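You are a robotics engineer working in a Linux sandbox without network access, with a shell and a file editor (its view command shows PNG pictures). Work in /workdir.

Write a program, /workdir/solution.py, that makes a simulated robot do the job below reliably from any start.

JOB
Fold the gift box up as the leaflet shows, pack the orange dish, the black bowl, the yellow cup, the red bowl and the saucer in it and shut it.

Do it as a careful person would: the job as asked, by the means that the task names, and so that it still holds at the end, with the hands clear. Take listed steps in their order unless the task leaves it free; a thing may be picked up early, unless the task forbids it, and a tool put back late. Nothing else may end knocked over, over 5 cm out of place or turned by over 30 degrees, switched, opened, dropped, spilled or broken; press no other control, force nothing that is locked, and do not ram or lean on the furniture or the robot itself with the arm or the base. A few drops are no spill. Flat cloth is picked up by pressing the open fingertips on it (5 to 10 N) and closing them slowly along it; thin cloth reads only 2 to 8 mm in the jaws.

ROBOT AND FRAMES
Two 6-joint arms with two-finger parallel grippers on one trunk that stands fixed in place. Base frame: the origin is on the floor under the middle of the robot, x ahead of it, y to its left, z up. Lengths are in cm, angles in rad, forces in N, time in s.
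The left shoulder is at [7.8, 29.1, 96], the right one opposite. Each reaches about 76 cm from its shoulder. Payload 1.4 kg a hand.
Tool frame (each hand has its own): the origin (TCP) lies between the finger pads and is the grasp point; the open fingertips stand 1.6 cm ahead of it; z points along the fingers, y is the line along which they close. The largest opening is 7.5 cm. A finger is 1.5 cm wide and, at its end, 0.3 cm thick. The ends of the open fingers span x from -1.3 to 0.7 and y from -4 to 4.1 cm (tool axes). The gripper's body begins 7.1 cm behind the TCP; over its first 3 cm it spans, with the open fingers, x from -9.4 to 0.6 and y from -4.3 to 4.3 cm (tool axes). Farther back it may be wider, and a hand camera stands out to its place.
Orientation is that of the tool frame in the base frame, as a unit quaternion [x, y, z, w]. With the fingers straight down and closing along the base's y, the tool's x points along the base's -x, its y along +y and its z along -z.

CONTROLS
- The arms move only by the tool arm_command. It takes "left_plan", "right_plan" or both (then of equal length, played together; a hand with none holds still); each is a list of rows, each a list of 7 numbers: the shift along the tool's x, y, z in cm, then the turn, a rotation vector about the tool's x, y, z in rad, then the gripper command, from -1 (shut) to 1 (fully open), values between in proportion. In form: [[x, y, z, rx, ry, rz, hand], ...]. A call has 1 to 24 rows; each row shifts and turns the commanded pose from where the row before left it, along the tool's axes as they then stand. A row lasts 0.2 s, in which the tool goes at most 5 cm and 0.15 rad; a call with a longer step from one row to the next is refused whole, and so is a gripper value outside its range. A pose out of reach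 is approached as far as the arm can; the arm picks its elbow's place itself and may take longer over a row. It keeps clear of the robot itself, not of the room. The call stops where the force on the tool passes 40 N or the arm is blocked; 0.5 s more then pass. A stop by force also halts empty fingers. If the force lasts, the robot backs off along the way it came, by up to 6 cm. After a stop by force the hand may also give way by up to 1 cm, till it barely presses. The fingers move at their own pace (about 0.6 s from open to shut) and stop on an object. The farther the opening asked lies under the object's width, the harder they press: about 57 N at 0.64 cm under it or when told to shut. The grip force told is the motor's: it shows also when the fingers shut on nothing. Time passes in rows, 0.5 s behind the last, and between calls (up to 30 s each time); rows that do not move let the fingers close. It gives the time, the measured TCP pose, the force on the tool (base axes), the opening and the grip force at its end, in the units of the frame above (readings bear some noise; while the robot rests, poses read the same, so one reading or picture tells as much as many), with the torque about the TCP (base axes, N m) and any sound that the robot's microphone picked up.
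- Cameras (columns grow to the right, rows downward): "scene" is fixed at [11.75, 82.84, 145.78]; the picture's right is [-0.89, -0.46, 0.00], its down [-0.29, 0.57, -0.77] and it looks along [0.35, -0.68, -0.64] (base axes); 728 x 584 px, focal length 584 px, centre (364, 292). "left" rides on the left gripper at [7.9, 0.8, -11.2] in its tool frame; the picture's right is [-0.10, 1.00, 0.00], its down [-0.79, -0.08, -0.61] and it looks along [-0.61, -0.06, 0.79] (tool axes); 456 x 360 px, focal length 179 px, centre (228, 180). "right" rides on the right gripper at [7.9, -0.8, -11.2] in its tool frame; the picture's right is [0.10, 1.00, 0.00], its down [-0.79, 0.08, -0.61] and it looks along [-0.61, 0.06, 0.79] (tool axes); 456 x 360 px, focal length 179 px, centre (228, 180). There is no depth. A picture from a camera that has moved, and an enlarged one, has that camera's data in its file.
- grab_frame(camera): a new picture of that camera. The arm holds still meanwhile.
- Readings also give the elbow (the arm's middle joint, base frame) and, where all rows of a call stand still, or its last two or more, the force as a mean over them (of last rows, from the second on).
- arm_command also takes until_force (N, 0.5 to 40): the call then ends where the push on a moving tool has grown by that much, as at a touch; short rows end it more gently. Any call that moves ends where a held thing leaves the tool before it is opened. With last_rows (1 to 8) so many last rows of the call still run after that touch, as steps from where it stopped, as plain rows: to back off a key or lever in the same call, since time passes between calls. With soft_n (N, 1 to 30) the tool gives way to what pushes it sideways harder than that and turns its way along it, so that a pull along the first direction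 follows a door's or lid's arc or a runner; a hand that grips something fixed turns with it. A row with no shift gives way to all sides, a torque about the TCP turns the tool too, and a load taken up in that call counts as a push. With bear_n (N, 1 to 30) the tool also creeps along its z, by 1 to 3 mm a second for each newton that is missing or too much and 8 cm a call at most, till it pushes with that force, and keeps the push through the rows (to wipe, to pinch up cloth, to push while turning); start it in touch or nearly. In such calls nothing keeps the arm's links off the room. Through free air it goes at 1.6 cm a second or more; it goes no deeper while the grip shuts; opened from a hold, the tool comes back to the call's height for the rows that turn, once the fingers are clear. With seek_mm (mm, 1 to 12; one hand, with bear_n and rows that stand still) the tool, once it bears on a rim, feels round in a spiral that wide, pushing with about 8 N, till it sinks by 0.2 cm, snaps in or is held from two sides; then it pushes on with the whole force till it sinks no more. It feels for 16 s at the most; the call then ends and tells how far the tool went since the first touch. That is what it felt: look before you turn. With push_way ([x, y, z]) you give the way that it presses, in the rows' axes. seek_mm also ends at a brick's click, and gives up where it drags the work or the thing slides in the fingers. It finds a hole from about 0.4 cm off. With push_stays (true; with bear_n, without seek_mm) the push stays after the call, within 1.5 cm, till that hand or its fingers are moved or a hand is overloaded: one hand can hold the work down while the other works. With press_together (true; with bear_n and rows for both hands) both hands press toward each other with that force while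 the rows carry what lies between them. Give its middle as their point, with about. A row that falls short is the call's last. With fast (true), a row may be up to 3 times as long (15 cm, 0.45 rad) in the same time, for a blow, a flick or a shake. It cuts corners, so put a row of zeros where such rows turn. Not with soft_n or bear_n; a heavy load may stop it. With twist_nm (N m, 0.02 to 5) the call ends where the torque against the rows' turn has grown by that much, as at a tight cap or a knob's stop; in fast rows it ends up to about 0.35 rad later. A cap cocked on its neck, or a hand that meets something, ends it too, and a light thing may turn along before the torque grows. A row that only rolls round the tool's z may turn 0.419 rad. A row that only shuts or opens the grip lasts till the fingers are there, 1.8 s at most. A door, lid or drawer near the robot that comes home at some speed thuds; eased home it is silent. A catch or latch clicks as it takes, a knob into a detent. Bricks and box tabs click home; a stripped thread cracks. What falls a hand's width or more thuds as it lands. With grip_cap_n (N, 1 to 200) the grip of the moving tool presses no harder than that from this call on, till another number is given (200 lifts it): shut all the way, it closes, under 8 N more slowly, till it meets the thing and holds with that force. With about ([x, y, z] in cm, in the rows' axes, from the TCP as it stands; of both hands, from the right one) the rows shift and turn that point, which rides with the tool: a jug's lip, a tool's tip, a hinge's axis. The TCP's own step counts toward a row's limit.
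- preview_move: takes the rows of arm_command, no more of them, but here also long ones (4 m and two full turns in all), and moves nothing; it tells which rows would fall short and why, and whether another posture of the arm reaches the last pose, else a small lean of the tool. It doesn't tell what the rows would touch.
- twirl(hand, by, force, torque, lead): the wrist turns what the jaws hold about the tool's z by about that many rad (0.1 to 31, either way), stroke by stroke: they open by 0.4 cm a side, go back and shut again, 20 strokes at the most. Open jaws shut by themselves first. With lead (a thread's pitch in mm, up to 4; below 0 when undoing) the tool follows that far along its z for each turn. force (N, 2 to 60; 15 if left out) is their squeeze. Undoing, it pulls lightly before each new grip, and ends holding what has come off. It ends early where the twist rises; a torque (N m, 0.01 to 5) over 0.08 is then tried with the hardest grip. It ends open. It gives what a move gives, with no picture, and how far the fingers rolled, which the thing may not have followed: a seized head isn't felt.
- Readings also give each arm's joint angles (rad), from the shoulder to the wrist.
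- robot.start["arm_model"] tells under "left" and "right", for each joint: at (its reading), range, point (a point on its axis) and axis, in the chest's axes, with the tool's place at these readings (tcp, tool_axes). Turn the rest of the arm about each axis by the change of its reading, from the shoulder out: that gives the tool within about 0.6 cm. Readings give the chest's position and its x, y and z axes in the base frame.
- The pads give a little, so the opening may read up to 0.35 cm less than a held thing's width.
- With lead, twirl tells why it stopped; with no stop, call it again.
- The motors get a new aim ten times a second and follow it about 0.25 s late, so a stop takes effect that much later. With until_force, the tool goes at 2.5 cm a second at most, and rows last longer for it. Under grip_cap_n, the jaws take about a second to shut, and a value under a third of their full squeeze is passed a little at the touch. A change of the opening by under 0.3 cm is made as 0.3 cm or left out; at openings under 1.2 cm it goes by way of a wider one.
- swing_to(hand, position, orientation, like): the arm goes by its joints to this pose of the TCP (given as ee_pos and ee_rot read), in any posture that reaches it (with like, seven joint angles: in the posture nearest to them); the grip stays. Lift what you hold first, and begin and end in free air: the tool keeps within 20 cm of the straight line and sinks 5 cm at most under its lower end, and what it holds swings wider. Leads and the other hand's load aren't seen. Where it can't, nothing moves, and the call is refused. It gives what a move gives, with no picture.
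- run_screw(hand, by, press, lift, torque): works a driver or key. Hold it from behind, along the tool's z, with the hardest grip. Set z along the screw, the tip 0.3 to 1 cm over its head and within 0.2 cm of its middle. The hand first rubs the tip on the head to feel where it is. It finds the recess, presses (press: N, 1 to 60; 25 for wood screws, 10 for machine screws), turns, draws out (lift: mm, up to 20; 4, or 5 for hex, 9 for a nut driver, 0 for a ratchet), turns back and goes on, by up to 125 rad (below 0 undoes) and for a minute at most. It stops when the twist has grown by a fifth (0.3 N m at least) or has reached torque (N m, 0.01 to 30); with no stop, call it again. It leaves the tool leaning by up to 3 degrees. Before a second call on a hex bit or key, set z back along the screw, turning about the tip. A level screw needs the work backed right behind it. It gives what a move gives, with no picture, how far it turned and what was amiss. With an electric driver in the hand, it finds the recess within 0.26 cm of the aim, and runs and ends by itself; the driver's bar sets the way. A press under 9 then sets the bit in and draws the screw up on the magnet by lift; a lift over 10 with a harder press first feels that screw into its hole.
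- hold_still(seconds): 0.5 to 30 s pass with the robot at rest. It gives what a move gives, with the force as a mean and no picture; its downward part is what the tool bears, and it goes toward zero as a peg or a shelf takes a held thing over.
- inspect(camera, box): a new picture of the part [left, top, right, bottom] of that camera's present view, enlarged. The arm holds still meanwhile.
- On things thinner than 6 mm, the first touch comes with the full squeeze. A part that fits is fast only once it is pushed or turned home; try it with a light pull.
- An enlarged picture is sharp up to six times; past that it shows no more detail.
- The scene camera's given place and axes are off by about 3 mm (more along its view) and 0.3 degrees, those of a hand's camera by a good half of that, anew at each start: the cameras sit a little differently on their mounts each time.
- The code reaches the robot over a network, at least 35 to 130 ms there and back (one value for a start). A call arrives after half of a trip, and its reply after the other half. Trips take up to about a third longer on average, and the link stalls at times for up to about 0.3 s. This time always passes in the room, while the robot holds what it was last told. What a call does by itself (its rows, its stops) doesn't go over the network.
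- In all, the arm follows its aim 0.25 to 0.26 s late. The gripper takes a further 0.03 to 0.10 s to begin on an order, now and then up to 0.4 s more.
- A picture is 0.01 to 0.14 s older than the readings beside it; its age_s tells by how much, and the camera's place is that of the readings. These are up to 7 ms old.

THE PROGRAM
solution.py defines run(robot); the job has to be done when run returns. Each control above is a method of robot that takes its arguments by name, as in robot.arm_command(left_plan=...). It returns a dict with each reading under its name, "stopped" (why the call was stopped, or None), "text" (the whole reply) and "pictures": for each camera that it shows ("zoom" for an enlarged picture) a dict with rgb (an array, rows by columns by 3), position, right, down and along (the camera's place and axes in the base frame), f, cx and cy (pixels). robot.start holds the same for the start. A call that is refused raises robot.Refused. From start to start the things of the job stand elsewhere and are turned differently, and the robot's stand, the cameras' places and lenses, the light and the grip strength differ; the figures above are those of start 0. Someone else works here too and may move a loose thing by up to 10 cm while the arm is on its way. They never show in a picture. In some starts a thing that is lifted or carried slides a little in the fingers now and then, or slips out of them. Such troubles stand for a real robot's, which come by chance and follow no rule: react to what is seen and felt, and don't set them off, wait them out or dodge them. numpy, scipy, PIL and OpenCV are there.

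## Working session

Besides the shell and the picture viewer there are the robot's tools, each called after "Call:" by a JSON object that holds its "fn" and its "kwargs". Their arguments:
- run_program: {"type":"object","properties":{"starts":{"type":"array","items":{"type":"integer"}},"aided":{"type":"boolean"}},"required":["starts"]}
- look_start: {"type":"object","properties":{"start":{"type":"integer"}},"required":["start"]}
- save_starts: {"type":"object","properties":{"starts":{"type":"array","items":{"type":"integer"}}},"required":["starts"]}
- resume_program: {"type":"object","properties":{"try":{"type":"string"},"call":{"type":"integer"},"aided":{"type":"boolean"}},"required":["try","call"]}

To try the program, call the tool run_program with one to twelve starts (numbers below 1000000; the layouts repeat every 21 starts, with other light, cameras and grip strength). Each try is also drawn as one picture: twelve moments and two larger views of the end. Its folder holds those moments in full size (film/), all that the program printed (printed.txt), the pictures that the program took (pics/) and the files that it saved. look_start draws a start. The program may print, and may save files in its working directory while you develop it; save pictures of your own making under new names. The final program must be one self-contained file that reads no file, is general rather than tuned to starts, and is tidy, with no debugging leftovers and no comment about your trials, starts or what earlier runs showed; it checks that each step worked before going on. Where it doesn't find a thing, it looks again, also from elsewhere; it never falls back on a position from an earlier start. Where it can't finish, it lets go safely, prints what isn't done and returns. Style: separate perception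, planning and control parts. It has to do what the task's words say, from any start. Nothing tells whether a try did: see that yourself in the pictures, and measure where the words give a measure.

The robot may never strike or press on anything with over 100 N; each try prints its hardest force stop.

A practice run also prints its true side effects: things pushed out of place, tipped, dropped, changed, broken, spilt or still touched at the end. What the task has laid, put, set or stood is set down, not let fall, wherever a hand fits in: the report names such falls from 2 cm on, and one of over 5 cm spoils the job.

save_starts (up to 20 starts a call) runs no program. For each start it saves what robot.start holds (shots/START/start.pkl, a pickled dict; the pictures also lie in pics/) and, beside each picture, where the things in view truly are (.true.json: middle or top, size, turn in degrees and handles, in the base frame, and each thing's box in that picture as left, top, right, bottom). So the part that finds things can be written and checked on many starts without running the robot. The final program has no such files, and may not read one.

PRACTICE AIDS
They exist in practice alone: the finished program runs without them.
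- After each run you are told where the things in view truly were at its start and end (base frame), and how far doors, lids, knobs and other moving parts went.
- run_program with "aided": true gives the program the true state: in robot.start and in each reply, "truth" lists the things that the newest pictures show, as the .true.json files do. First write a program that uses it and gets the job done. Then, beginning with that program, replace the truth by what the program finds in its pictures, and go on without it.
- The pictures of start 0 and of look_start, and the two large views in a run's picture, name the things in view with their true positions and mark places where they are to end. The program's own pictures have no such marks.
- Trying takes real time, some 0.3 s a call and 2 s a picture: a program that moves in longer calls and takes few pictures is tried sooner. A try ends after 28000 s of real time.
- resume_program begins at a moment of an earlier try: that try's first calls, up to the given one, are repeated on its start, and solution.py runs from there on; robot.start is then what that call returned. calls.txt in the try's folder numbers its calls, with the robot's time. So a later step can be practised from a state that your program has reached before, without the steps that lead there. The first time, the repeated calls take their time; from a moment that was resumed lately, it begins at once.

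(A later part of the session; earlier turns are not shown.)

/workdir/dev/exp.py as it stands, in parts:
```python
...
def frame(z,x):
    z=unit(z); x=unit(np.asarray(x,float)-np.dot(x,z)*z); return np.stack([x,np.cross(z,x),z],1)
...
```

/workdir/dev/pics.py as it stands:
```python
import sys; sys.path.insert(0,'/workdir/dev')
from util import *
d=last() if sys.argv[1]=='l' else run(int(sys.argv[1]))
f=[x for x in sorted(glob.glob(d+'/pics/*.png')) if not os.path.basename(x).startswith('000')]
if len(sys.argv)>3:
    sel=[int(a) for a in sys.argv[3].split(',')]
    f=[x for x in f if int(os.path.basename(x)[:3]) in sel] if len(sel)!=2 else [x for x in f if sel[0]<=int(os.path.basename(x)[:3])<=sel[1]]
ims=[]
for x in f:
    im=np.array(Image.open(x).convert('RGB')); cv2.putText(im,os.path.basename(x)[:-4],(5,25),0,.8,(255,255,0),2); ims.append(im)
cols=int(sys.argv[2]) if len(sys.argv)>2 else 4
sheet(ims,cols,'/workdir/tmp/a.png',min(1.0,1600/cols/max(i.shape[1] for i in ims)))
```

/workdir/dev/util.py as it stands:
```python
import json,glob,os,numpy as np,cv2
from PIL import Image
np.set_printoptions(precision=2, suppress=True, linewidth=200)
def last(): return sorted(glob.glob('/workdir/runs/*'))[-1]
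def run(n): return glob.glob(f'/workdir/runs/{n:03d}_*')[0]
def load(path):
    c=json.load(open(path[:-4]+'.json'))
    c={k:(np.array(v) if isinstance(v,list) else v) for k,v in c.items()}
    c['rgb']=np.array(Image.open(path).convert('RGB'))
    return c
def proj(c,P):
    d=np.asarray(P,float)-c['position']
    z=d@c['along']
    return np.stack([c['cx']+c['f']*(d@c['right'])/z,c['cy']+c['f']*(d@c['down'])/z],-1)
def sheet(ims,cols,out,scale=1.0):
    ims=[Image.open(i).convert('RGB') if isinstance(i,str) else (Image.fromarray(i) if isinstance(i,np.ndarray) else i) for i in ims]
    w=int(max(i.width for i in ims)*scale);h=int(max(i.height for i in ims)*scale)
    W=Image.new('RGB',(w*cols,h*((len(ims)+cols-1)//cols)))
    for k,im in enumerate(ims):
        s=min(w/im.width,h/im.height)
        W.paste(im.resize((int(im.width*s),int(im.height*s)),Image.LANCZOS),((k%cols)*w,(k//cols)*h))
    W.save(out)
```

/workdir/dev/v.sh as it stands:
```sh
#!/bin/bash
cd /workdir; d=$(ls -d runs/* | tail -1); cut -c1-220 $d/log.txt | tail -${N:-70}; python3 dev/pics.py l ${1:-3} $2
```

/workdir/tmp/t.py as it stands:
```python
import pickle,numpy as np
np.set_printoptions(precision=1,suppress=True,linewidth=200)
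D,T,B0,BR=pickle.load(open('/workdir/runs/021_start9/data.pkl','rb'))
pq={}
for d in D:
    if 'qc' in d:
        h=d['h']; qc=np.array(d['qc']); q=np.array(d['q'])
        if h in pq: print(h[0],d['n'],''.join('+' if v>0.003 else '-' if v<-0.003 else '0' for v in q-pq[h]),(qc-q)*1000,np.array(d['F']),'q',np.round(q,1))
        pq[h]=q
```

Call:
{"fn": "run_program", "kwargs": {"starts": [9], "aided": true}}

```text
start 9: the program ran to its end; ended at 100 s after 91 calls; force stops 0; side effects: none; picture: runs/021_start9/film.png
truly, at the start (base frame, cm): gift box middle [43.9, -7.2, 74.1], turned 12.0 degrees; orange dish middle [53.6, -37.1, 74.9], turned -129.0 degrees; gift box inside top [43.9, -7.0, 74.3], turned 12.0 degrees; black bowl middle [34.3, -36.7, 75.0], turned 159.0 degrees; yellow cup middle [57.1, -29.7, 75.1], turned -83.0 degrees; red bowl middle [39.4, 33.4, 75.0], turned -132.0 degrees; saucer middle [40.1, 48.9, 74.8], turned -29.0 degrees; gift box left front ear middle [35.9, -20.5, 74.1], turned to -0.0 degrees (shut 90.0, open 0.0); gift box left lid wing middle [29.7, 12.4, 74.1], turned to 0.0 degrees (shut 90.0, open 0.0); gift box left back ear middle [31.1, 1.4, 74.1], turned to 0.0 degrees (shut 90.0, open 0.0); gift box left side middle [33.5, -9.5, 74.1], turned to -0.0 degrees (shut 90.0, open 0.0); gift box front wall middle [46.4, -18.2, 74.1], turned to -0.0 degrees (shut 90.0, open 0.0); gift box wall top middle [47.0, -21.0, 74.1], turned to -0.0 degrees (shut 90.0, open 0.0); gift box inner wall middle [47.6, -23.8, 74.1], turned to -0.0 degrees (shut 90.0, open 0.0); gift box lid middle [39.2, 14.2, 74.1], turned to 0.0 degrees (shut 90.0, open 0.0); gift box back wall middle [41.5, 3.8, 74.1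], turned to -0.0 degrees (shut 90.0, open 0.0)
truly, at the end (base frame, cm): gift box middle [44.2, -7.3, 74.2], turned 13.0 degrees; orange dish middle [53.6, -37.1, 74.9], turned -129.0 degrees; gift box inside top [44.2, -7.1, 74.3], turned 13.0 degrees; black bowl middle [34.3, -36.7, 75.0], turned 159.0 degrees; yellow cup middle [57.1, -29.7, 75.1], turned -83.0 degrees; red bowl middle [39.4, 33.4, 75.0], turned -132.0 degrees; saucer middle [40.1, 48.9, 74.8], turned -29.0 degrees; gift box lid flap middle [37.2, 24.1, 74.2], turned to 0.0 degrees (shut 90.0, open 0.0); gift box left front ear middle [36.2, -20.6, 74.2], turned to -0.0 degrees (shut 90.0, open 0.0); gift box left lid wing middle [29.9, 12.3, 74.1], turned to 0.0 degrees (shut 90.0, open 0.0); gift box lid middle [39.4, 14.1, 74.1], turned to 0.0 degrees (shut 90.0, open 0.0); gift box inner wall middle [47.9, -23.8, 74.2], turned to -0.0 degrees (shut 90.0, open 0.0); gift box wall top middle [47.3, -21.1, 74.2], turned to 0.0 degrees (shut 90.0, open 0.0); gift box front wall middle [46.7, -18.2, 74.2], turned to 0.0 degrees (shut 90.0, open 0.0); gift box left side middle [33.7, -9.6, 74.2], turned to 0.1 degrees (shut 90.0, open 0.0); gift box right lid wing middle [48.8, 16.5, 74.1], turned to 0.0 degrees (shut 90.0, open 0.0)
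truly, parts that move: gift box left front ear turns from 90 (shut) to 0 (open) degrees: -0 at the start, -0 to -0 on the way, -0 at the end; gift box left lid wing turns from 90 (shut) to 0 (open) degrees: 0 at the start, 0 to 0 on the way, 0 at the end; gift box left back ear turns from 90 (shut) to 0 (open) degrees: 0 at the start, 0 to 0.1 on the way, 0.1 at the end; gift box left side turns from 90 (shut) to 0 (open) degrees: -0 at the start, -0 to 0.1 on the way, 0.1 at the end; gift box front wall turns from 90 (shut) to 0 (open) degrees: -0 at the start, -0 to -0 on the way, 0 at the end; gift box wall top turns from 90 (shut) to 0 (open) degrees: -0 at the start, -0 to -0 on the way, 0 at the end; gift box inner wall turns from 90 (shut) to 0 (open) degrees: -0 at the start, -0 to -0 on the way, -0 at the end; gift box lid turns from 90 (shut) to 0 (open) degrees: 0 at the start, 0 to 0 on the way, 0 at the end
```

```bash
cd /workdir; dev/v.sh 7; sed -i 's/020_/021_/' tmp/t.py; python3 tmp/t.py
```

```text
STOP stopped in row 12 (left hand): the arm was blocked (hand on something outside); the commanded pose is now the measured one
STOP stopped in row 13 (right hand): the arm was blocked (hand on something outside); the commanded pose is now the measured one
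l 5 +-+--- [  4.1 -17.3   6.   -8.2 -11.1  -8. ] [ 4.9 -3.4 -0.6] q [ 0.8  0.5  1.9  0.2  1.3 -1. ]
l 7 -+-+-+ [ -4.7  17.4 -10.1  12.4 -16.4   7.2] [-9.4  1.8  0.4] q [0.3 1.  1.3 1.  1.  0.3]
l 9 ++++++ [ 5.3 18.4  3.9 10.4  9.6  5.2] [2.6 0.7 0.9] q [0.4 1.  1.3 1.1 1.1 0.3]
l 10 ------ [ -6.7 -23.6  -4.1 -13.6 -14.4  -2.8] [-4.  -0.7 -1.2] q [0.3 1.  1.3 1.  1.  0.3]
l 12 ------ [ -3.7 -18.6  -9.1 -12.6 -12.4  -2.8] [ 1.9 -1.8 -2.3] q [0.3 0.9 1.2 1.  1.  0.2]
l 13 ++++++ [ 4.3 18.4  7.9 12.4 11.6  4.2] [0.1 0.6 1.6] q [0.3 1.  1.3 1.  1.  0.3]
l 15 +-+-+- [  3.6 -18.3   9.1 -10.6   7.   -6.7] [ 5.  -3.9 -1.4] q [ 0.6  0.7  1.6  0.9  1.6 -0.7]
l 17 --+--+ [ -2.7 -15.4   8.5 -14.8  -8.8   9.8] [ 2.2 -0.3 -1.1] q [0.2 0.4 2.  0.4 1.3 0.1]
l 19 +---+- [  5.  -14.7  -6.3 -14.    4.7  -4.7] [-2.8  1.4 -2.1] q [0.3 0.4 2.  0.4 1.3 0.1]
l 21 ++-+++ [  2.1  15.4 -11.4  12.7   6.4   8.6] [-3.5  6.3  0.5] q [0.8 0.7 1.5 1.  2.1 0.6]
l 23 ++++++ [ 3.1 16.4  4.6 13.7  8.4  9.6] [ 1.7 -1.5  0.3] q [0.8 0.7 1.6 1.1 2.2 0.6]
l 24 ------ [ -4.9 -26.6   2.6 -17.3 -12.6  -7.4] [ 4.1 -5.  -3.1] q [0.8 0.7 1.5 1.  2.2 0.6]
l 26 ------ [ -5.9 -22.6  -2.4 -13.3 -13.6  -3.4] [ 0.4 -2.6 -1.2] q [0.7 0.7 1.5 1.  2.1 0.5]
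l 27 ++++++ [ 4.1 17.4  2.6  8.7  6.4  4.6] [ 2.7 -3.2  0.4] q [0.8 0.7 1.5 1.  2.1 0.6]
l 29 --+--+ [ -6.  -18.   13.3 -20.  -19.2   5. ] [ 1.3 -1.7 -0.7] q [0.7 0.3 2.2 0.4 2.  1.2]
l 31 -+-+-+ [ -6.7  19.2 -12.7  14.9 -14.5   3.3] [-7.5  2.8 -0.2] q [0.5 0.7 1.5 1.  1.2 1.3]
l 33 ++--+- [  5.  -27.1  18.4 -20.4  -8.   -3.4] [ 4.7 -5.1 -1.4] q [ 0.8  0.9  1.3  0.5  1.6 -0.8]
l 34 0++-00 [  4.   17.3  13.1 -14.4 -10.   -5.4] [ 0.8 -1.5  3.6] q [ 0.8  0.9  1.4  0.4  1.6 -0.8]
l 36 +++--0 [  0.   85.4  36.6  45.2 -36.2   6.8] [ 0.2  0.7 12.7] q [ 0.8  0.9  1.4  0.4  1.6 -0.8]
l 38 0+0+-0 [ -1.  166.   92.1 148.  -77.   30.2] [ 1.1 -2.  26.6] q [ 0.8  0.9  1.4  0.4  1.6 -0.8]
l 40 ----+0 [-32.2 154.6  72.4  20.8   7.4  -2.4] [-6.3 -2.  27.9] q [ 0.8  0.9  1.4  0.4  1.6 -0.8]
l 42 +-0-+- [  32.2  197.4  118.8  311.2 -203.3   73.8] [-1.4  2.   2.8] q [ 0.8  0.9  1.4  0.4  1.6 -0.8]
l 44 000+-0 [ -3.   21.7   1.5 -19.2  -8.    1.6] [-3.1  3.4  6.2] q [ 0.8  0.9  1.4  0.4  1.6 -0.8]
l 45 ---+-- [  2.  -51.5   2.1 -33.6  27.    4.6] [ 0.  -0.5 -3.8] q [ 0.8  0.9  1.3  0.6  1.6 -0.8]
r 49 ++-+-+ [10.  -0.3 18.9 -0.9 -7.2  9.3] [-8.6 -5.6 -0.7] q [0.5 0.9 1.1 1.1 1.5 0.3]
r 51 ++-+0- [  7.4 -34.1  31.  -14.6  -0.5  -2.5] [-2.5 -2.8 -1.5] q [ 0.7  1.   1.   1.2  1.5 -1.6]
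r 53 ++++++ [10.4  8.9 34.   3.4  0.5  3.5] [-4.9 -3.4  2.4] q [ 0.7  1.   1.1  1.3  1.6 -1.5]
r 54 ------ [  2.4 -34.1  27.  -21.6 -14.5  -0.5] [ 6.8  6.  -2.4] q [ 0.7  1.   1.1  1.2  1.5 -1.6]
r 56 ------ [ -0.6 -30.1  24.  -17.6 -12.5  -3.5] [7.6 7.7 0.1] q [ 0.7  0.9  1.   1.2  1.5 -1.6]
r 57 ++++++ [ 9.4  2.9 41.  -0.6  4.5 12.5] [ 2.  -0.3  2.1] q [ 0.7  0.9  1.   1.2  1.5 -1.6]
r 59 --+-++ [  1.1 -28.1  25.4 -15.6   3.8   2.4] [ 7.1  2.4 -0.1] q [ 0.4  0.8  1.2  1.1  1.6 -1.2]
r 61 +-+--+ [  9.2 -30.4  23.  -11.2 -11.7  11.2] [4.  2.1 1. ] q [ 0.6  0.7  1.5  0.8  1.4 -0.8]
r 63 --+++- [  1.8 -21.8  20.6  12.6   4.3  -4.8] [ 5.   3.3 -0.9] q [ 0.5  0.4  1.9  0.8  1.6 -1.3]
r 65 ++-++- [ 8.2 -1.5 21.5 -2.9  1.1 -6.6] [-8.5 -6.1 -0.4] q [ 0.6  0.9  1.1  1.3  1.8 -1.9]
r 67 ++++++ [10.2 -3.5 46.5 -3.9  4.1  8.4] [ 0.  -1.2  0.9] q [ 0.7  0.9  1.1  1.4  1.8 -1.8]
r 68 ------ [  0.2 -45.5  28.5 -21.9 -15.9 -11.6] [-1.1  0.1 -2.1] q [ 0.6  0.9  1.1  1.3  1.8 -1.9]
r 70 ------ [  0.2 -37.5  26.5 -23.9 -11.9  -7.6] [ 2.6  1.4 -1.8] q [ 0.6  0.9  1.   1.3  1.7 -1.9]
r 71 ++++++ [ 7.2  0.5 35.5 -2.9 -1.9  2.4] [-7.1 -5.8 -0.6] q [ 0.6  0.9  1.1  1.3  1.8 -1.9]
r 73 --+--+ [  0.2 -25.9  21.3  -7.4 -10.4   8.7] [ 6.4  4.8 -0.1] q [ 0.5  0.5  1.7  0.7  1.5 -0.4]
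r 75 -+-+-- [ 2.7 -0.2 10.5  5.7 -9.2 -4.1] [-6.  -1.4  0.1] q [ 0.5  0.6  1.7  0.8  1.5 -0.6]
r 77 +-+-0- [  7.4 -24.2  21.3 -11.9 -12.1  -3.1] [ 4.3  2.4 -1.8] q [ 0.6  0.6  1.9  0.3  1.5 -1. ]
r 78 0++-00 [  7.4   3.5  23.7  -9.  -12.1  -3.1] [ 0.9 -0.8  4.3] q [ 0.6  0.6  1.9  0.1  1.5 -1. ]
r 80 0+++-0 [  7.4  43.3  38.4  30.5 -21.7  12.2] [-2.2 -2.2  9.7] q [ 0.6  0.7  2.   0.2  1.5 -1. ]
r 82 0++++- [  5.4 115.3  83.3 143.  -67.2  37.5] [-1.8 -0.2 23.8] q [ 0.6  0.7  2.   0.2  1.5 -1. ]
r 84 00--+0 [-19.4  97.4  52.    3.4  -6.8   3. ] [-8.7 -0.2 23.4] q [ 0.6  0.7  2.   0.1  1.5 -1. ]
r 86 +-+-+- [  23.2  138.3  115.6  350.5 -175.5   79.1] [-0.7 -0.6  1.8] q [ 0.6  0.7  2.   0.1  1.5 -1. ]
r 88 000+-+ [  0.4 -11.4   0.7 -41.1 -31.1   4.9] [-1.1 -0.1  2. ] q [ 0.6  0.7  2.   0.1  1.5 -1. ]
r 89 0--+-0 [  2.4 -44.9  14.  -42.9   3.9   3.9] [ 3.8  1.  -2.3] q [ 0.6  0.5  1.9  0.4  1.5 -1. ]
```

View /workdir/tmp/a.png

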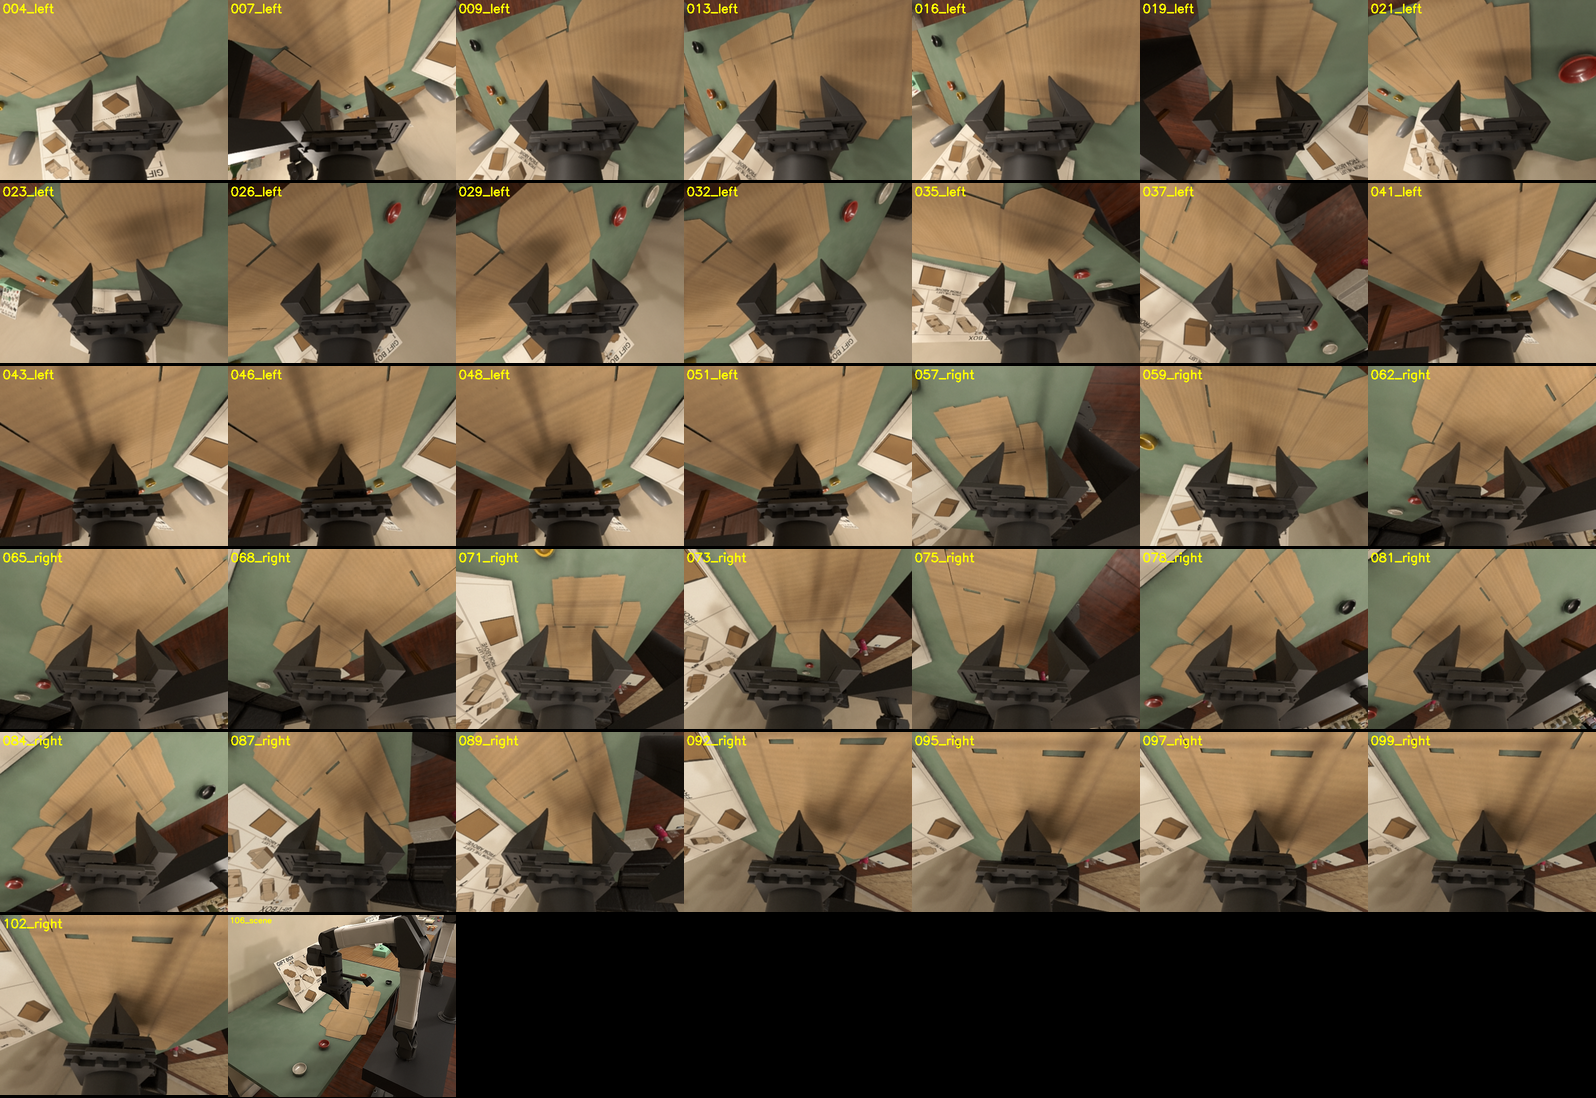

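```bash
mkdir -p /workdir/src && cd /workdir && cat > src/a_head.py <<'E'
"""Fold a mailer box from its flat blank, pack five dishes in it and shut it.

Parts: models (arm, hand, box), perception, planning, control and the job itself.
Lengths are in cm, forces in N and angles in rad unless a name or a comment says degrees.
"""
import math

import cv2
import numpy as np
from scipy.spatial.transform import Rotation

TABLE = 74.0
UP = np.array([0.0, 0.0, 1.0])
HANDS = {"left": 1.0, "right": -1.0}


class Failed(Exception):
    """A step of the job could not be done."""


def vec(*values):
    return np.array(values, float)


def unit(v):
    v = np.asarray(v, float)
    return v / np.linalg.norm(v)


def turn(rotvec):
    """Rotation matrix of a rotation vector."""
    return cv2.Rodrigues(np.asarray(rotvec, float))[0]


def rotvec_of(matrix):
    return Rotation.from_matrix(matrix).as_rotvec()


def rx(a):
    return turn((a, 0, 0))


def ry(a):
    return turn((0, a, 0))


def rz(a):
    return turn((0, 0, a))


def axes(z, x):
    """Orientation with the given z axis and its x axis as near to x as can be."""
    z = unit(z)
    x = unit(np.asarray(x, float) - np.dot(x, z) * z)
    return np.stack([x, np.cross(z, x), z], 1)


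def wrap(a):
    return (a + math.pi) % (2 * math.pi) - math.pi

E
cat > src/b_models.py <<'E'

# ======================================================================================
# Models: the arm and the hand
# ======================================================================================

JOINT_LOW = vec(-2.583, -1.536, 0.39, -1.536, 0.035, -2.059)
JOINT_HIGH = vec(3.019, 2.059, 3.054, 1.536, 3.107, 2.059)
JOINT_STIFFNESS = vec(80, 80, 80, 10, 10, 10)               # N m / rad
JOINT_SLACK = vec(4.0, 17.0, 6.0, 11.0, 8.5, 5.0) / 1000    # lag that friction causes
UPPER_ARM = 26.4
FOREARM = math.hypot(24.5, 6.0)
FOREARM_KINK = math.atan2(6.0, 24.5)
WRIST_LINK = 7.4
WRIST_TO_TCP = vec(4.4, 0, 16.63)
FULL_OPENING = 7.5
TIP = vec(0.15, 0, 1.6)                                     # between the fingertips, tool frame


def arm_base(hand):
    return vec(6, 30 * HANDS[hand], 96)


def arm_chain(hand, q):
    """TCP, tool orientation, and the shoulder, elbow and two wrist points."""
    s = HANDS[hand]
    r1 = rz(-s * q[0])
    shoulder = arm_base(hand) + r1 @ vec(2, 0, 0)
    elbow = shoulder + r1 @ ry(q[1]) @ vec(0, 0, UPPER_ARM)
    r3 = r1 @ ry(q[1] + q[2] - math.pi / 2)
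    pitch = elbow + r3 @ vec(24.5, 0, 6.0)
    r4 = r3 @ ry(q[3])
    wrist = pitch + r4 @ vec(WRIST_LINK, 0, 0)
    rot = r4 @ rz(s * (q[4] - math.pi / 2)) @ rx(-s * q[5]) @ ry(math.pi / 2)
    return wrist + rot @ WRIST_TO_TCP, rot, (shoulder, elbow, pitch, wrist)


def forward(hand, q):
    return arm_chain(hand, q)[:2]


def inverse(hand, tcp, rot):
    """Joint angles for a tool pose, or None beyond the arm's length."""
    s = HANDS[hand]
    d = tcp - rot @ WRIST_TO_TCP - arm_base(hand)
    heading = math.atan2(d[1], d[0])
    m = rz(heading).T @ rot @ ry(-math.pi / 2)
    pitch = math.atan2(-m[2, 0], m[0, 0])
    if pitch < -math.pi / 2:
        pitch += 2 * math.pi
    yaw = math.asin(max(-1.0, min(1.0, m[1, 0])))
    n = (ry(pitch) @ rz(yaw)).T @ m
    out = math.hypot(d[0], d[1]) - 2 - WRIST_LINK * math.cos(pitch)
    up = d[2] + WRIST_LINK * math.sin(pitch)
    c = (out ** 2 + up ** 2 - UPPER_ARM ** 2 - FOREARM ** 2) / (2 * UPPER_ARM * FOREARM)
    if abs(c) > 1:
        return None
    bend = math.acos(c)
    q2 = math.atan2(out, up) - math.atan2(FOREARM * math.sin(bend), UPPER_ARM + FOREARM * c)
    q3 = bend + FOREARM_KINK
    return vec(-s * heading, q2, q3, pitch - (q2 + q3 - math.pi / 2), math.pi / 2 + s * yaw,
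               -s * math.atan2(n[2, 1], n[1, 1]))


def joint_margin(q):
    """Distance of the nearest joint from its limit; negative when the pose is out of reach."""
    return -1.0 if q is None else float(min((q - JOINT_LOW).min(), (JOINT_HIGH - q).min()))


def jacobian(hand, q, point):
    """Velocity of a point riding on the tool (cm) and the tool's spin, per joint (6 x 6)."""
    s = HANDS[hand]
    _, rot, (shoulder, elbow, pitch, wrist) = arm_chain(hand, q)
    r1 = rz(-s * q[0])
    r4 = r1 @ ry(q[1] + q[2] - math.pi / 2 + q[3])
    spin = np.array([-s * UP, r1[:, 1], r1[:, 1], r1[:, 1], s * r4[:, 2], -s * rot[:, 2]])
    at = np.array([arm_base(hand), shoulder, elbow, pitch, wrist, wrist])
    return np.vstack([np.cross(spin, point - at).T, spin.T])


def corners(xs, ys, zs):
    return np.array([(x, y, z) for x in xs for y in ys for z in zs], float)


def hand_hulls(hand, opening):
    """The hand as convex point sets in its tool frame."""
    sections = [(1.6, -0.4, 0.25), (-1.0, -3.0, 0.55), (-3.4, -5.6, 1.6), (-5.0, -9.6, 2.6),
                (-7.1, -9.6, 2.2)]              # along a finger: z, least x, thickness
    hulls = []
    for side in (-1, 1):
        rings = [corners((x, 0.7), (side * opening / 2, side * (opening / 2 + t)), (z,))
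                 for z, x, t in sections]
        hulls += [np.vstack(pair) for pair in zip(rings, rings[1:])]
    y = 0.8 * HANDS[hand]
    hulls.append(corners((-9.4, 0.7), (-4.4, 4.4), (-7.1, -10.1)))
    hulls.append(np.array([(3.0 * math.cos(a) - 4.4, 3.0 * math.sin(a), z)
                           for a in np.arange(8) * math.pi / 4 for z in (-10, -20)]))
    hulls.append(corners((-1.5, 7.0), (y - 0.7, y + 0.7), (-12.2, -13.8)))
    hulls.append(corners((6.6, 10.0), (y - 1.4, y + 1.4), (-10.3, -13.8)))
    return hulls


# ======================================================================================
# Models: the box
# ======================================================================================
# Box frame: origin on the table under the middle of the floor, y toward the lid, z up.
# "Near" panels lie at negative x, "far" ones at positive x.  A crease reads 0 when flat.

CARD = 0.3


class Panel:
    def __init__(self, name, parent, hinge, outward, outline):
        self.name, self.parent = name, parent
        self.hinge = vec(*hinge, 0)
        self.outward = vec(*outward, 0)
        self.axis = np.cross(self.outward, UP)
        self.outline = np.array(outline, float)
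        self.length = float(((self.outline - hinge) @ outward).max())


def mirrored(half):
    return half + [(-x, y) for x, y in half[::-1]]


def blank_panels():
    """The panels of the blank as it lies flat, parents first."""
    panels = [
        Panel("floor", None, (0, 0), (0, 1), mirrored([(8.15, -8.67), (8.15, 8.66)])),
        Panel("front wall", "floor", (0, -8.67), (0, -1), mirrored([(8.33, -8.67), (8.33, -13.77)])),
        Panel("wall top", "front wall", (0, -13.77), (0, -1), mirrored([(7.9, -13.77), (7.9, -14.45)])),
        Panel("inner wall", "wall top", (0, -14.45), (0, -1),
              mirrored([(7.9, -14.45), (7.6, -19.33), (6.25, -19.33), (6.1, -19.65), (2.9, -19.65),
                        (2.75, -19.33)])),
        Panel("back wall", "floor", (0, 8.66), (0, 1), mirrored([(8.17, 8.66), (8.17, 13.74)])),
        Panel("lid", "back wall", (0, 13.74), (0, 1), mirrored([(7.7, 13.74), (7.7, 30.05)])),
        Panel("flap", "lid", (0, 30.05), (0, 1), mirrored([(7.25, 30.05), (6.05, 34.3)])),
    ]
    for side, s in (("near", -1), ("far", 1)):
        for name, parent, hinge, outward, outline in (
                ("side", "floor", (8.15, 0), (1, 0),
                 [(8.15, -8.32), (13.27, -8.32), (13.27, 8.32), (8.15, 8.32)]),
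                ("front ear", side + " side", (10.8, -8.32), (0, -1),
                 [(8.48, -8.32), (13.07, -8.32), (13.07, -12.35), (12.1, -14.3), (8.48, -14.3)]),
                ("back ear", side + " side", (10.8, 8.32), (0, 1),
                 [(8.48, 8.32), (13.07, 8.32), (13.07, 12.2), (12.1, 14.1), (8.48, 14.1)]),
                ("wing", "lid", (7.7, 22), (1, 0),
                 [(7.7, 29.38), (12.0, 27.75), (12.0, 19.1), (11.1, 17.3), (10.3, 16.05),
                  (9.44, 15.1), (8.6, 14.6), (7.7, 14.44)])):
            panels.append(Panel(f"{side} {name}", parent, (s * hinge[0], hinge[1]),
                                (s * outward[0], outward[1]), [(s * x, y) for x, y in outline]))
    return {p.name: p for p in panels}


PANELS = blank_panels()
NAMES = list(PANELS)
SLOTS = [[(s * x, y) for x, y in ((2.67, -7.8), (6.34, -7.8), (6.34, -8.25), (2.67, -8.25))]
         for s in (-1, 1)]


class Box:
    """Where the box stands and how far each crease is folded."""

    def __init__(self, x, y, yaw, angles=None):
        self.x, self.y, self.yaw = x, y, yaw
        self.angles = dict(angles or dict.fromkeys(NAMES[1:], 0.0))

    def copy(self, **changes):
        box = Box(self.x, self.y, self.yaw, self.angles)
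        box.angles.update(changes)
        return box

    @property
    def rot(self):
        return rz(self.yaw)

    def point(self, local):
        return vec(self.x, self.y, TABLE) + self.rot @ np.asarray(local, float)

    def local(self, point):
        return (np.asarray(point, float) - vec(self.x, self.y, TABLE)) @ self.rot

    def frames(self):
        """Per panel (R, t), taking points of the flat blank's middle plane to the base frame."""
        frames = {"floor": (self.rot, vec(self.x, self.y, TABLE + CARD / 2))}
        for name in NAMES[1:]:
            panel = PANELS[name]
            rot, shift = frames[panel.parent]
            own = turn(panel.axis * self.angles[name])
            frames[name] = (rot @ own, shift + rot @ (panel.hinge - own @ panel.hinge))
        return frames

    def hinge(self, name):
        """A crease's middle, its axis, and the outward and upward ways of its panel at angle 0."""
        panel = PANELS[name]
        rot, shift = self.frames()[panel.parent]
        return rot @ panel.hinge + shift, rot @ panel.axis, rot @ panel.outward, rot[:, 2]


def inside(outline, points):
    """Which of the 2-d points lie in the polygon."""
    a, b = outline[None], np.roll(outline, -1, 0)[None]
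    x, y = points[:, :1], points[:, 1:2]
    spans = (a[..., 1] > y) != (b[..., 1] > y)
    cross = a[..., 0] + (y - a[..., 1]) * (b[..., 0] - a[..., 0]) / (b[..., 1] - a[..., 1] + 1e-12)
    return (spans & (x < cross)).sum(1) % 2 == 1

E
cat > src/c_see.py <<'E'

# ======================================================================================
# Perception
# ======================================================================================

def rim_samples(spacing=0.6):
    """Points on the panels' rims: panel, place, outward normal, and the crease they lie on."""
    rows = []
    loops = [(name, panel.outline, 1) for name, panel in PANELS.items()]
    loops += [("floor", np.array(slot), -1) for slot in SLOTS]
    for name, outline, sense in loops:
        for a, b in zip(outline, np.roll(outline, -1, 0)):
            length = np.linalg.norm(b - a)
            count = int(length / spacing)
            normal = vec(b[1] - a[1], a[0] - b[0]) / length
            if inside(outline, ((a + b) / 2 + 0.02 * normal)[None])[0] == (sense > 0):
                normal = -normal
            for i in range(count):
                point = a + (b - a) * (i + 0.5) / count
                beyond = (point + 0.05 * normal)[None]
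                crease = 0
                for other, panel in PANELS.items():
                    if other != name and sense > 0 and inside(panel.outline, beyond)[0]:
                        crease = max(NAMES.index(other), NAMES.index(name))
                rows.append((NAMES.index(name), *point, 0, *normal, 0, crease))
    rows = np.array(rows)
    return rows[:, 0].astype(int), rows[:, 1:4], rows[:, 4:7], rows[:, 7].astype(int)


RIM_PANEL, RIM_POINT, RIM_NORMAL, RIM_CREASE = rim_samples()


def carried_by(name):
    """Indices of a panel and of all that hang on it."""
    group = [name]
    for other, panel in PANELS.items():
        if panel.parent in group:
            group.append(other)
    return [NAMES.index(n) for n in group]


CARRIED = {name: np.isin(np.arange(len(NAMES)), carried_by(name)) for name in NAMES}


class View:
    """A picture with its camera, whose pose a fit may correct about a pivot."""

    def __init__(self, picture, pivot=None, shift_sigma=0.3, turn_sigma=0.005):
        self.rgb = np.asarray(picture["rgb"])
        self.log = np.log(cv2.GaussianBlur(self.rgb.astype(np.float32), (0, 0), 0.7) + 6)
        self.given_at = np.array(picture["position"], float)
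        self.given_rot = axes(picture["along"], picture["right"])
        self.f = float(picture["f"])
        self.centre = vec(picture["cx"], picture["cy"]) - 0.5
        self.pivot = self.given_at if pivot is None else pivot
        self.sigma = np.repeat([shift_sigma, turn_sigma], 3)
        self.expected = np.zeros(6)
        self.hidden = np.zeros(self.rgb.shape[:2], np.uint8)
        self.card = None
        self.correct(np.zeros(6))

    def correct(self, error):
        self.error = error
        spin = turn(error[3:])
        self.rot = spin @ self.given_rot
        self.at = self.pivot + error[:3] + spin @ (self.given_at - self.pivot)

    def project(self, points):
        """Pixels and depths of points."""
        local = (np.asarray(points, float) - self.at) @ self.rot
        depth = local[..., 2]
        return self.centre + self.f * local[..., :2] / np.maximum(depth, 0.5)[..., None], depth

    def on_level(self, pixels, height):
        """Where the rays of pixels meet a level plane."""
        flat = (np.asarray(pixels, float) - self.centre) / self.f
        rays = np.concatenate([flat, np.ones_like(flat[..., :1])], -1) @ self.rot.T
        return self.at + rays * ((height - self.at[2]) / np.minimum(rays[..., 2:], -1e-3))

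    def hide(self, hull, grow):
        """Marks what a convex body covers."""
        pixels, depth = self.project(hull)
        if depth.min() > 1.0:
            outline = cv2.convexHull(np.clip(pixels, -5000, 5000).astype(np.int32))
            cv2.fillConvexPoly(self.hidden, outline, 1)
            cv2.polylines(self.hidden, [outline], True, 1, max(1, int(2 * grow * self.f / depth.mean())))

    def shows(self, points, border=3):
        pixels, depth = self.project(points)
        height, width = self.hidden.shape
        column, row = np.round(pixels).astype(int).T
        within = ((depth > 3) & (column >= border) & (column < width - border)
                  & (row >= border) & (row < height - border))
        return within & (self.hidden[row.clip(0, height - 1), column.clip(0, width - 1)] == 0)

    def sample(self, image, pixels):
        pixels = pixels.astype(np.float32)
        return cv2.remap(image, pixels[..., 0], pixels[..., 1], cv2.INTER_LINEAR,
                         borderMode=cv2.BORDER_REPLICATE)


def chroma(log):
    return np.stack([log[..., 0] - log[..., 1], log[..., 2] - log[..., 1]], -1)


CARD_CHROMA = vec(0.27, -0.38)


def card_likeness(log, card):
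    off = chroma(log) - card
    along = off @ unit(card)
    across = off @ unit((card[1], -card[0]))
    return np.exp(-0.5 * ((along / 0.2) ** 2 + (across / 0.09) ** 2))


def visible_rims(box, view, wanted=None):
    """The rim points on the faces that the camera sees: index, place and normal in the picture."""
    frames = box.frames()
    rots = np.array([frames[n][0] for n in NAMES])
    shifts = np.array([frames[n][1] for n in NAMES])
    folded = np.array([True] + [abs(box.angles[n]) > 0.6 for n in NAMES[1:]])
    keep = folded[RIM_CREASE] if wanted is None else folded[RIM_CREASE] & wanted[RIM_PANEL]
    index = np.flatnonzero(keep)
    rot = rots[RIM_PANEL[index]]
    points = np.einsum("nij,nj->ni", rot, RIM_POINT[index]) + shifts[RIM_PANEL[index]]
    normals = np.einsum("nij,nj->ni", rot, RIM_NORMAL[index])
    sight = view.at - points
    facing = np.einsum("ni,ni->n", sight, rot[:, :, 2]) / np.linalg.norm(sight, axis=1)
    points = points + np.sign(facing)[:, None] * rot[:, :, 2] * CARD / 2
    concave = (RIM_CREASE[index] > 0) & (facing > 0)
    points = points - concave[:, None] * normals * CARD / 2
    good = view.shows(points) & (np.abs(facing) > 0.1)
    for k, name in enumerate(NAMES):
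        eye = (view.at - shifts[k]) @ rots[k]
        spot = (points - 0.1 * normals - shifts[k]) @ rots[k]
        behind = good & (spot[:, 2] * np.sign(eye[2]) < -0.05) & (RIM_PANEL[index] != k)
        if behind.any():
            part = (spot[behind, 2] / (spot[behind, 2] - eye[2]))[:, None]
            good[behind] = ~inside(PANELS[name].outline, (spot[behind] * (1 - part) + eye * part)[:, :2])
    index, points, normals, rot = index[good], points[good], normals[good], rot[good]
    pixels = view.project(points)[0]
    along = view.project(points + 0.1 * np.cross(rot[:, :, 2], normals))[0] - pixels
    across = np.stack([along[:, 1], -along[:, 0]], 1) / (np.linalg.norm(along, axis=1)[:, None] + 1e-9)
    outward = view.project(points + 0.1 * normals)[0] - pixels
    across *= np.sign(np.einsum("ni,ni->n", across, outward))[:, None]
    return index, points, pixels, across


def edge_strength(view, pixels, across, reach):
    """How much each place on the normals looks like the end of a card face, within +-reach px."""
    steps = np.arange(-reach - 3, reach + 4)
    line = pixels[:, None] + steps[None, :, None] * across[:, None]
    along = np.stack([across[:, 1], -across[:, 0]], 1)[:, None]
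    log = sum(view.sample(view.log, line + k * along) for k in (-1.5, 0, 1.5)) / 3
    step = log[:, 4:-2] - log[:, 2:-4]
    contrast = np.abs(step.mean(2)) + np.linalg.norm(chroma(step), axis=2)
    strength = card_likeness(log[:, :-6], view.card) * contrast / (contrast + 0.25)
    return strength * (view.sample(view.hidden, line[:, 3:-3]) == 0)


def learn_card_colour(box, view):
    """Takes the card's colour in this picture from where the box should be."""
    _, _, pixels, across = visible_rims(box, view)
    view.card = CARD_CHROMA
    if len(pixels) > 10:
        log = view.sample(view.log, pixels[:, None] - across[:, None] * vec(4, 9, 15)[:, None])
        log = log.reshape(-1, 3)
        colours = chroma(log)[np.linalg.norm(chroma(log) - CARD_CHROMA, axis=1) < 0.28]
        if len(colours) > 20:
            view.card = np.median(colours, 0)


def match_rims(box, view, reach):
    """Pairs rim points with edges in the picture: index, point, normal, miss (px) and weight."""
    index, points, pixels, across = visible_rims(box, view)
    if len(index) == 0:
        return index, points, across, np.zeros(0), np.zeros(0)
    strength = edge_strength(view, pixels, across, reach + 1)
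    middle = strength[:, 1:-1]
    peaks = middle * (middle >= strength[:, :-2]) * (middle >= strength[:, 2:])
    offsets = np.arange(-reach, reach + 1)
    best = (peaks * np.exp(-0.5 * (offsets / reach) ** 2)).argmax(1)
    rows = np.arange(len(index))
    low, top, high = (strength[rows, best + k] for k in range(3))
    miss = offsets[best] + np.clip(0.5 * (high - low) / (2 * top - low - high + 1e-6), -0.5, 0.5)
    weight = np.clip((peaks[rows, best] - 0.12) / 0.3, 0, 1) * np.where(RIM_CREASE[index] > 0, 0.3, 1)
    return index, points, across, miss, weight


def fit_box(box, views, doubts, spans=(2.0, 1.5, 1.0, 0.7, 0.5, 0.35, 0.25, 0.25)):
    """Fits the box's rims to the edges in the views.

    doubts gives the prior spread of what may change: "x", "y", "yaw" and names of creases.
    The views' poses are corrected too.  Returns the box, the spread left on each of the doubts
    and, per view, the share of the visible rim that lies on an edge.
    """
    box, names = box.copy(), list(doubts)
    sigma = np.concatenate([[doubts[n] for n in names]] + [v.sigma for v in views])
    moved = np.concatenate([np.zeros(len(names))] + [v.error - v.expected for v in views])
    for view in views:
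        learn_card_colour(box, view)
    for span in spans:
        blocks, shares = [], []
        for k, view in enumerate(views):
            scale = view.f / np.linalg.norm(view.at - box.point((0, 0, 0)))
            reach = int(np.clip(span * scale, 2, 40))
            index, points, across, miss, weight = match_rims(box, view, reach)
            pixels, depth = view.project(points)
            lateral = np.einsum("ni,ni->n", across, pixels - view.centre)
            grad = np.column_stack([view.f * across, -lateral]) / depth[:, None] @ view.rot.T
            rows = np.zeros((len(index), len(sigma)))
            for j, name in enumerate(names):
                if name in ("x", "y"):
                    rows[:, j] = grad[:, "xy".index(name)]
                else:
                    at, axis = (box.point((0, 0, 0)), UP) if name == "yaw" else box.hinge(name)[:2]
                    rows[:, j] = np.einsum("ni,ni->n", grad, np.cross(axis, points - at))
                    if name != "yaw":
                        rows[:, j] *= CARRIED[name][RIM_PANEL[index]]
            first = len(names) + 6 * k
            rows[:, first:first + 3] = -grad
            rows[:, first + 3:first + 6] = np.cross(grad, points - view.pivot - view.error[:3])
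            noise = np.hypot(0.5, 0.05 * view.f / depth)
            blocks.append((rows / noise[:, None], miss / noise, weight, np.maximum(1, 0.3 * reach / noise)))
            cut = RIM_CREASE[index] == 0
            shares.append(float(((weight > 0.3) & (np.abs(miss) < 2.5 * noise))[cut].sum() / (cut.sum() + 3)))
        rows, miss, weight, spread = (np.concatenate(part) for part in zip(*blocks))
        step = np.zeros(len(sigma))
        for _ in range(4):
            trust = 0.25 * weight / (spread ** 2 + (miss - rows @ step) ** 2) * np.minimum(spread, 3)
            normal = (rows.T * trust) @ rows + np.diag(sigma ** -2.0)
            step = np.linalg.solve(normal, (rows.T * trust) @ miss - moved / sigma ** 2)
        moved += step
        for name, change in zip(names, step):
            if name in box.angles:
                box.angles[name] += change
            else:
                setattr(box, name, getattr(box, name) + change)
        for k, view in enumerate(views):
            view.correct(view.expected + moved[len(names) + 6 * k:][:6])
    left = np.sqrt(np.diag(np.linalg.inv(normal)))
    for k, view in enumerate(views):
        view.spread = left[len(names) + 6 * k:][:6]
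    return box, dict(zip(names, left)), shares

E
cat > dev/lib.py <<'E'
import glob,json,pickle,sys
for f in sorted(glob.glob('/workdir/src/[a-d]_*.py')): exec(open(f).read())
from PIL import Image
sys.path.insert(0,'/workdir/dev')
from util import sheet,last,run as rundir,load
np.set_printoptions(precision=2, suppress=True, linewidth=200)
def overlay(box,view,z=2):
    im=cv2.resize(view.rgb,None,fx=z,fy=z,interpolation=cv2.INTER_CUBIC).copy()
    h=cv2.resize(view.hidden,None,fx=z,fy=z,interpolation=cv2.INTER_NEAREST)
    im[h>0]=im[h>0]*0.6+vec(0,0,70)
    if view.card is None: learn_card_colour(box,view)
    index,points,across,miss,w=match_rims(box,view,3)
    for p,m,ww in zip(view.project(points)[0],miss,w):
        cv2.circle(im,tuple(((p+.5)*z*4).astype(int).tolist()),5,(0,255,0) if ww>.2 and abs(m)<1.5 else (255,0,0),-1,cv2.LINE_AA,2)
    return im
E
cat > tmp/t2.py <<'E'
exec(open('/workdir/dev/lib.py').read())
import time
D,T,B0,BR=pickle.load(open('/workdir/runs/021_start9/data.pkl','rb'))
s=[d for d in D if d['h']=='scene'][0]
box=Box(43.9,-7.2,math.radians(12))
ims=[];out=[]
for d in D:
    if 'pic' not in d or d['h']=='scene': continue
    p,R=d['pose']; v=View(d['pic'],p,0.7,0.06)
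    for hull in hand_hulls(d['h'],d['o'])[:-2]: v.hide(hull@R.T+p,0.15)
    t=time.time(); b,sp,sh=fit_box(box,[v],{},spans=(3,3,2,2,1.5,1,.7,.5,.35,.25,.25)); t=time.time()-t
    print(d['h'][0],d['n'],v.error[:3],np.degrees(v.error[3:]),'tool',np.degrees(R.T@v.error[3:]).round(1),'sd',v.spread[:3].max().round(2),np.degrees(v.spread[3:]).max().round(2),round(sh[0],2),v.card)
    ims.append(overlay(b,v)); out.append(dict(h=d['h'],n=d['n'],q=np.array(d['q']),e=v.error,p=p,R=R,F=d['F']))
print(t,d.get('keys'))
pickle.dump(out,open('/workdir/tmp/err.pkl','wb'))
sheet([ims[i] for i in(1,2,13,19,24,33)],3,'/workdir/tmp/a.png',0.62)
E
python3 tmp/t2.py
```

```text
l 4 [-0.11  0.86 -0.31] [0.65 3.32 1.17] tool [-0.5  3.5 -0.7] sd 0.12 0.49 0.97 [ 0.23 -0.36]
l 6 [ 0.26  1.68 -1.  ] [2.2  3.73 0.69] tool [ 3.5  1.6 -2. ] sd 0.06 0.2 0.94 [ 0.24 -0.36]
l 8 [0.29 0.59 0.39] [0.92 3.61 1.02] tool [-0.4  2.7 -2.7] sd 0.05 0.19 0.96 [ 0.23 -0.36]
l 11 [0.27 0.58 0.35] [1.02 3.71 1.09] tool [-0.4  2.7 -2.9] sd 0.04 0.2 0.96 [ 0.23 -0.36]
l 14 [0.39 0.81 0.39] [0.81 3.64 1.35] tool [-0.3  2.5 -3.1] sd 0.05 0.2 0.97 [ 0.23 -0.36]
l 16 [ 0.1   1.36 -0.04] [0.83 3.1  1.5 ] tool [ 2.8  1.5 -1.5] sd 0.11 0.48 0.96 [ 0.24 -0.37]
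l 18 [-0.16  0.42 -0.11] [-0.33  3.84  0.88] tool [ 0.3  3.4 -2. ] sd 0.04 0.15 0.96 [ 0.23 -0.35]
l 20 [-0.14  0.78 -0.34] [0.14 4.   1.1 ] tool [ 0.4  3.5 -2.3] sd 0.04 0.16 0.97 [ 0.23 -0.36]
l 22 [ 0.36  1.11 -0.09] [1.15 2.   1.21] tool [-0.8  2.5  0.2] sd 0.04 0.21 0.98 [ 0.23 -0.36]
l 25 [ 0.18  1.01 -0.16] [1.45 2.23 1.02] tool [-0.9  2.6  0.7] sd 0.04 0.19 0.98 [ 0.23 -0.36]
l 28 [ 0.33  1.08 -0.14] [1.21 2.02 1.24] tool [-0.8  2.5  0.2] sd 0.04 0.22 0.97 [ 0.23 -0.36]
l 30 [ 0.    0.95 -0.63] [1.16 2.97 0.47] tool [-2.6  1.8  0.5] sd 0.06 0.17 0.98 [ 0.23 -0.36]
l 32 [0.3  0.71 0.08] [1.37 3.19 1.  ] tool [-2.8  0.9 -2.1] sd 0.07 0.23 0.98 [ 0.23 -0.36]
l 35 [ 0.62  1.32 -0.89] [2.38 3.81 0.95] tool [ 3.6  2.6 -1.2] sd 0.12 0.27 0.94 [ 0.24 -0.36]
l 37 [ 0.75  1.43 -0.55] [2.55 2.99 1.17] tool [ 2.8  2.8 -1.2] sd 0.07 0.22 0.95 [ 0.23 -0.36]
l 39 [1.32 1.16 0.3 ] [1.88 1.67 1.35] tool [ 1.4  2.2 -1.2] sd 0.08 0.22 0.95 [ 0.23 -0.35]
l 41 [ 0.75  0.82 -0.03] [1.89 2.83 0.76] tool [ 2.7  2.  -0.9] sd 0.07 0.22 0.95 [ 0.23 -0.35]
l 43 [ 0.54  1.42 -0.86] [2.62 3.51 1.05] tool [ 3.3  2.8 -1.1] sd 0.08 0.25 0.94 [ 0.23 -0.36]
r 48 [0.37 0.6  0.34] [-2.11 -4.18  3.84] tool [ 4.4  1.5 -3.9] sd 0.09 0.38 0.97 [ 0.23 -0.36]
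r 50 [-0.12  0.31 -0.07] [-1.7  -4.    3.84] tool [ 2.3 -3.3 -4.1] sd 0.05 0.19 0.98 [ 0.23 -0.36]
r 52 [0.25 1.31 0.22] [-0.39 -4.14  4.13] tool [ 2.7  3.4 -3.9] sd 0.05 0.23 0.96 [ 0.23 -0.37]
r 55 [0.14 1.44 0.16] [-0.57 -4.1   4.56] tool [ 2.6  3.6 -4.3] sd 0.05 0.24 0.97 [ 0.23 -0.37]
r 58 [0.27 1.33 0.34] [-0.5  -4.2   4.11] tool [ 2.6  3.3 -4.1] sd 0.06 0.25 0.96 [ 0.23 -0.37]
r 60 [0.2  0.84 0.46] [-2.15 -3.28  4.21] tool [ 3.4  2.  -4.2] sd 0.11 0.39 0.9 [ 0.23 -0.36]
r 62 [0.2  0.69 0.32] [-2.13 -5.06  3.27] tool [ 4.   1.2 -4.8] sd 0.11 0.3 0.98 [ 0.23 -0.37]
r 64 [0.31 1.05 0.43] [-1.28 -4.15  4.06] tool [ 3.6  2.3 -4.1] sd 0.07 0.22 0.95 [ 0.23 -0.37]
r 66 [0.28 1.44 0.4 ] [-0.63 -3.32  4.28] tool [ 2.   3.8 -3.4] sd 0.05 0.19 0.94 [ 0.23 -0.36]
r 69 [0.17 1.65 0.3 ] [-0.62 -3.07  4.7 ] tool [ 1.9  3.9 -3.6] sd 0.04 0.18 0.95 [ 0.23 -0.36]
r 72 [0.29 1.45 0.44] [-0.66 -3.32  4.33] tool [ 2.   3.8 -3.5] sd 0.05 0.19 0.93 [ 0.23 -0.36]
r 74 [0.05 0.59 0.28] [-2.24 -4.33  3.76] tool [ 4.1 -0.9 -4.6] sd 0.04 0.16 0.97 [ 0.23 -0.36]
r 76 [0.15 0.65 0.29] [-1.89 -4.45  3.93] tool [ 4.3 -0.3 -4.4] sd 0.06 0.25 0.95 [ 0.23 -0.36]
r 79 [0.16 0.64 0.92] [-2.42 -4.86  2.26] tool [ 3.8  1.5 -4.2] sd 0.06 0.21 0.95 [ 0.23 -0.37]
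r 81 [0.25 0.76 0.91] [-2.11 -5.14  2.55] tool [ 4.2  1.4 -4.3] sd 0.06 0.23 0.91 [ 0.23 -0.36]
r 83 [0.71 1.25 1.26] [-1.17 -6.04  2.72] tool [ 5.2  0.5 -4.3] sd 0.06 0.23 0.91 [ 0.23 -0.36]
r 85 [0.05 1.08 1.04] [-1.84 -4.97  2.98] tool [ 4.   1.  -4.5] sd 0.06 0.23 0.92 [ 0.23 -0.36]
r 87 [0.03 0.86 0.93] [-2.2  -5.    2.52] tool [ 4.1  1.4 -4.2] sd 0.06 0.23 0.91 [ 0.23 -0.36]
0.01965951919555664 None
```

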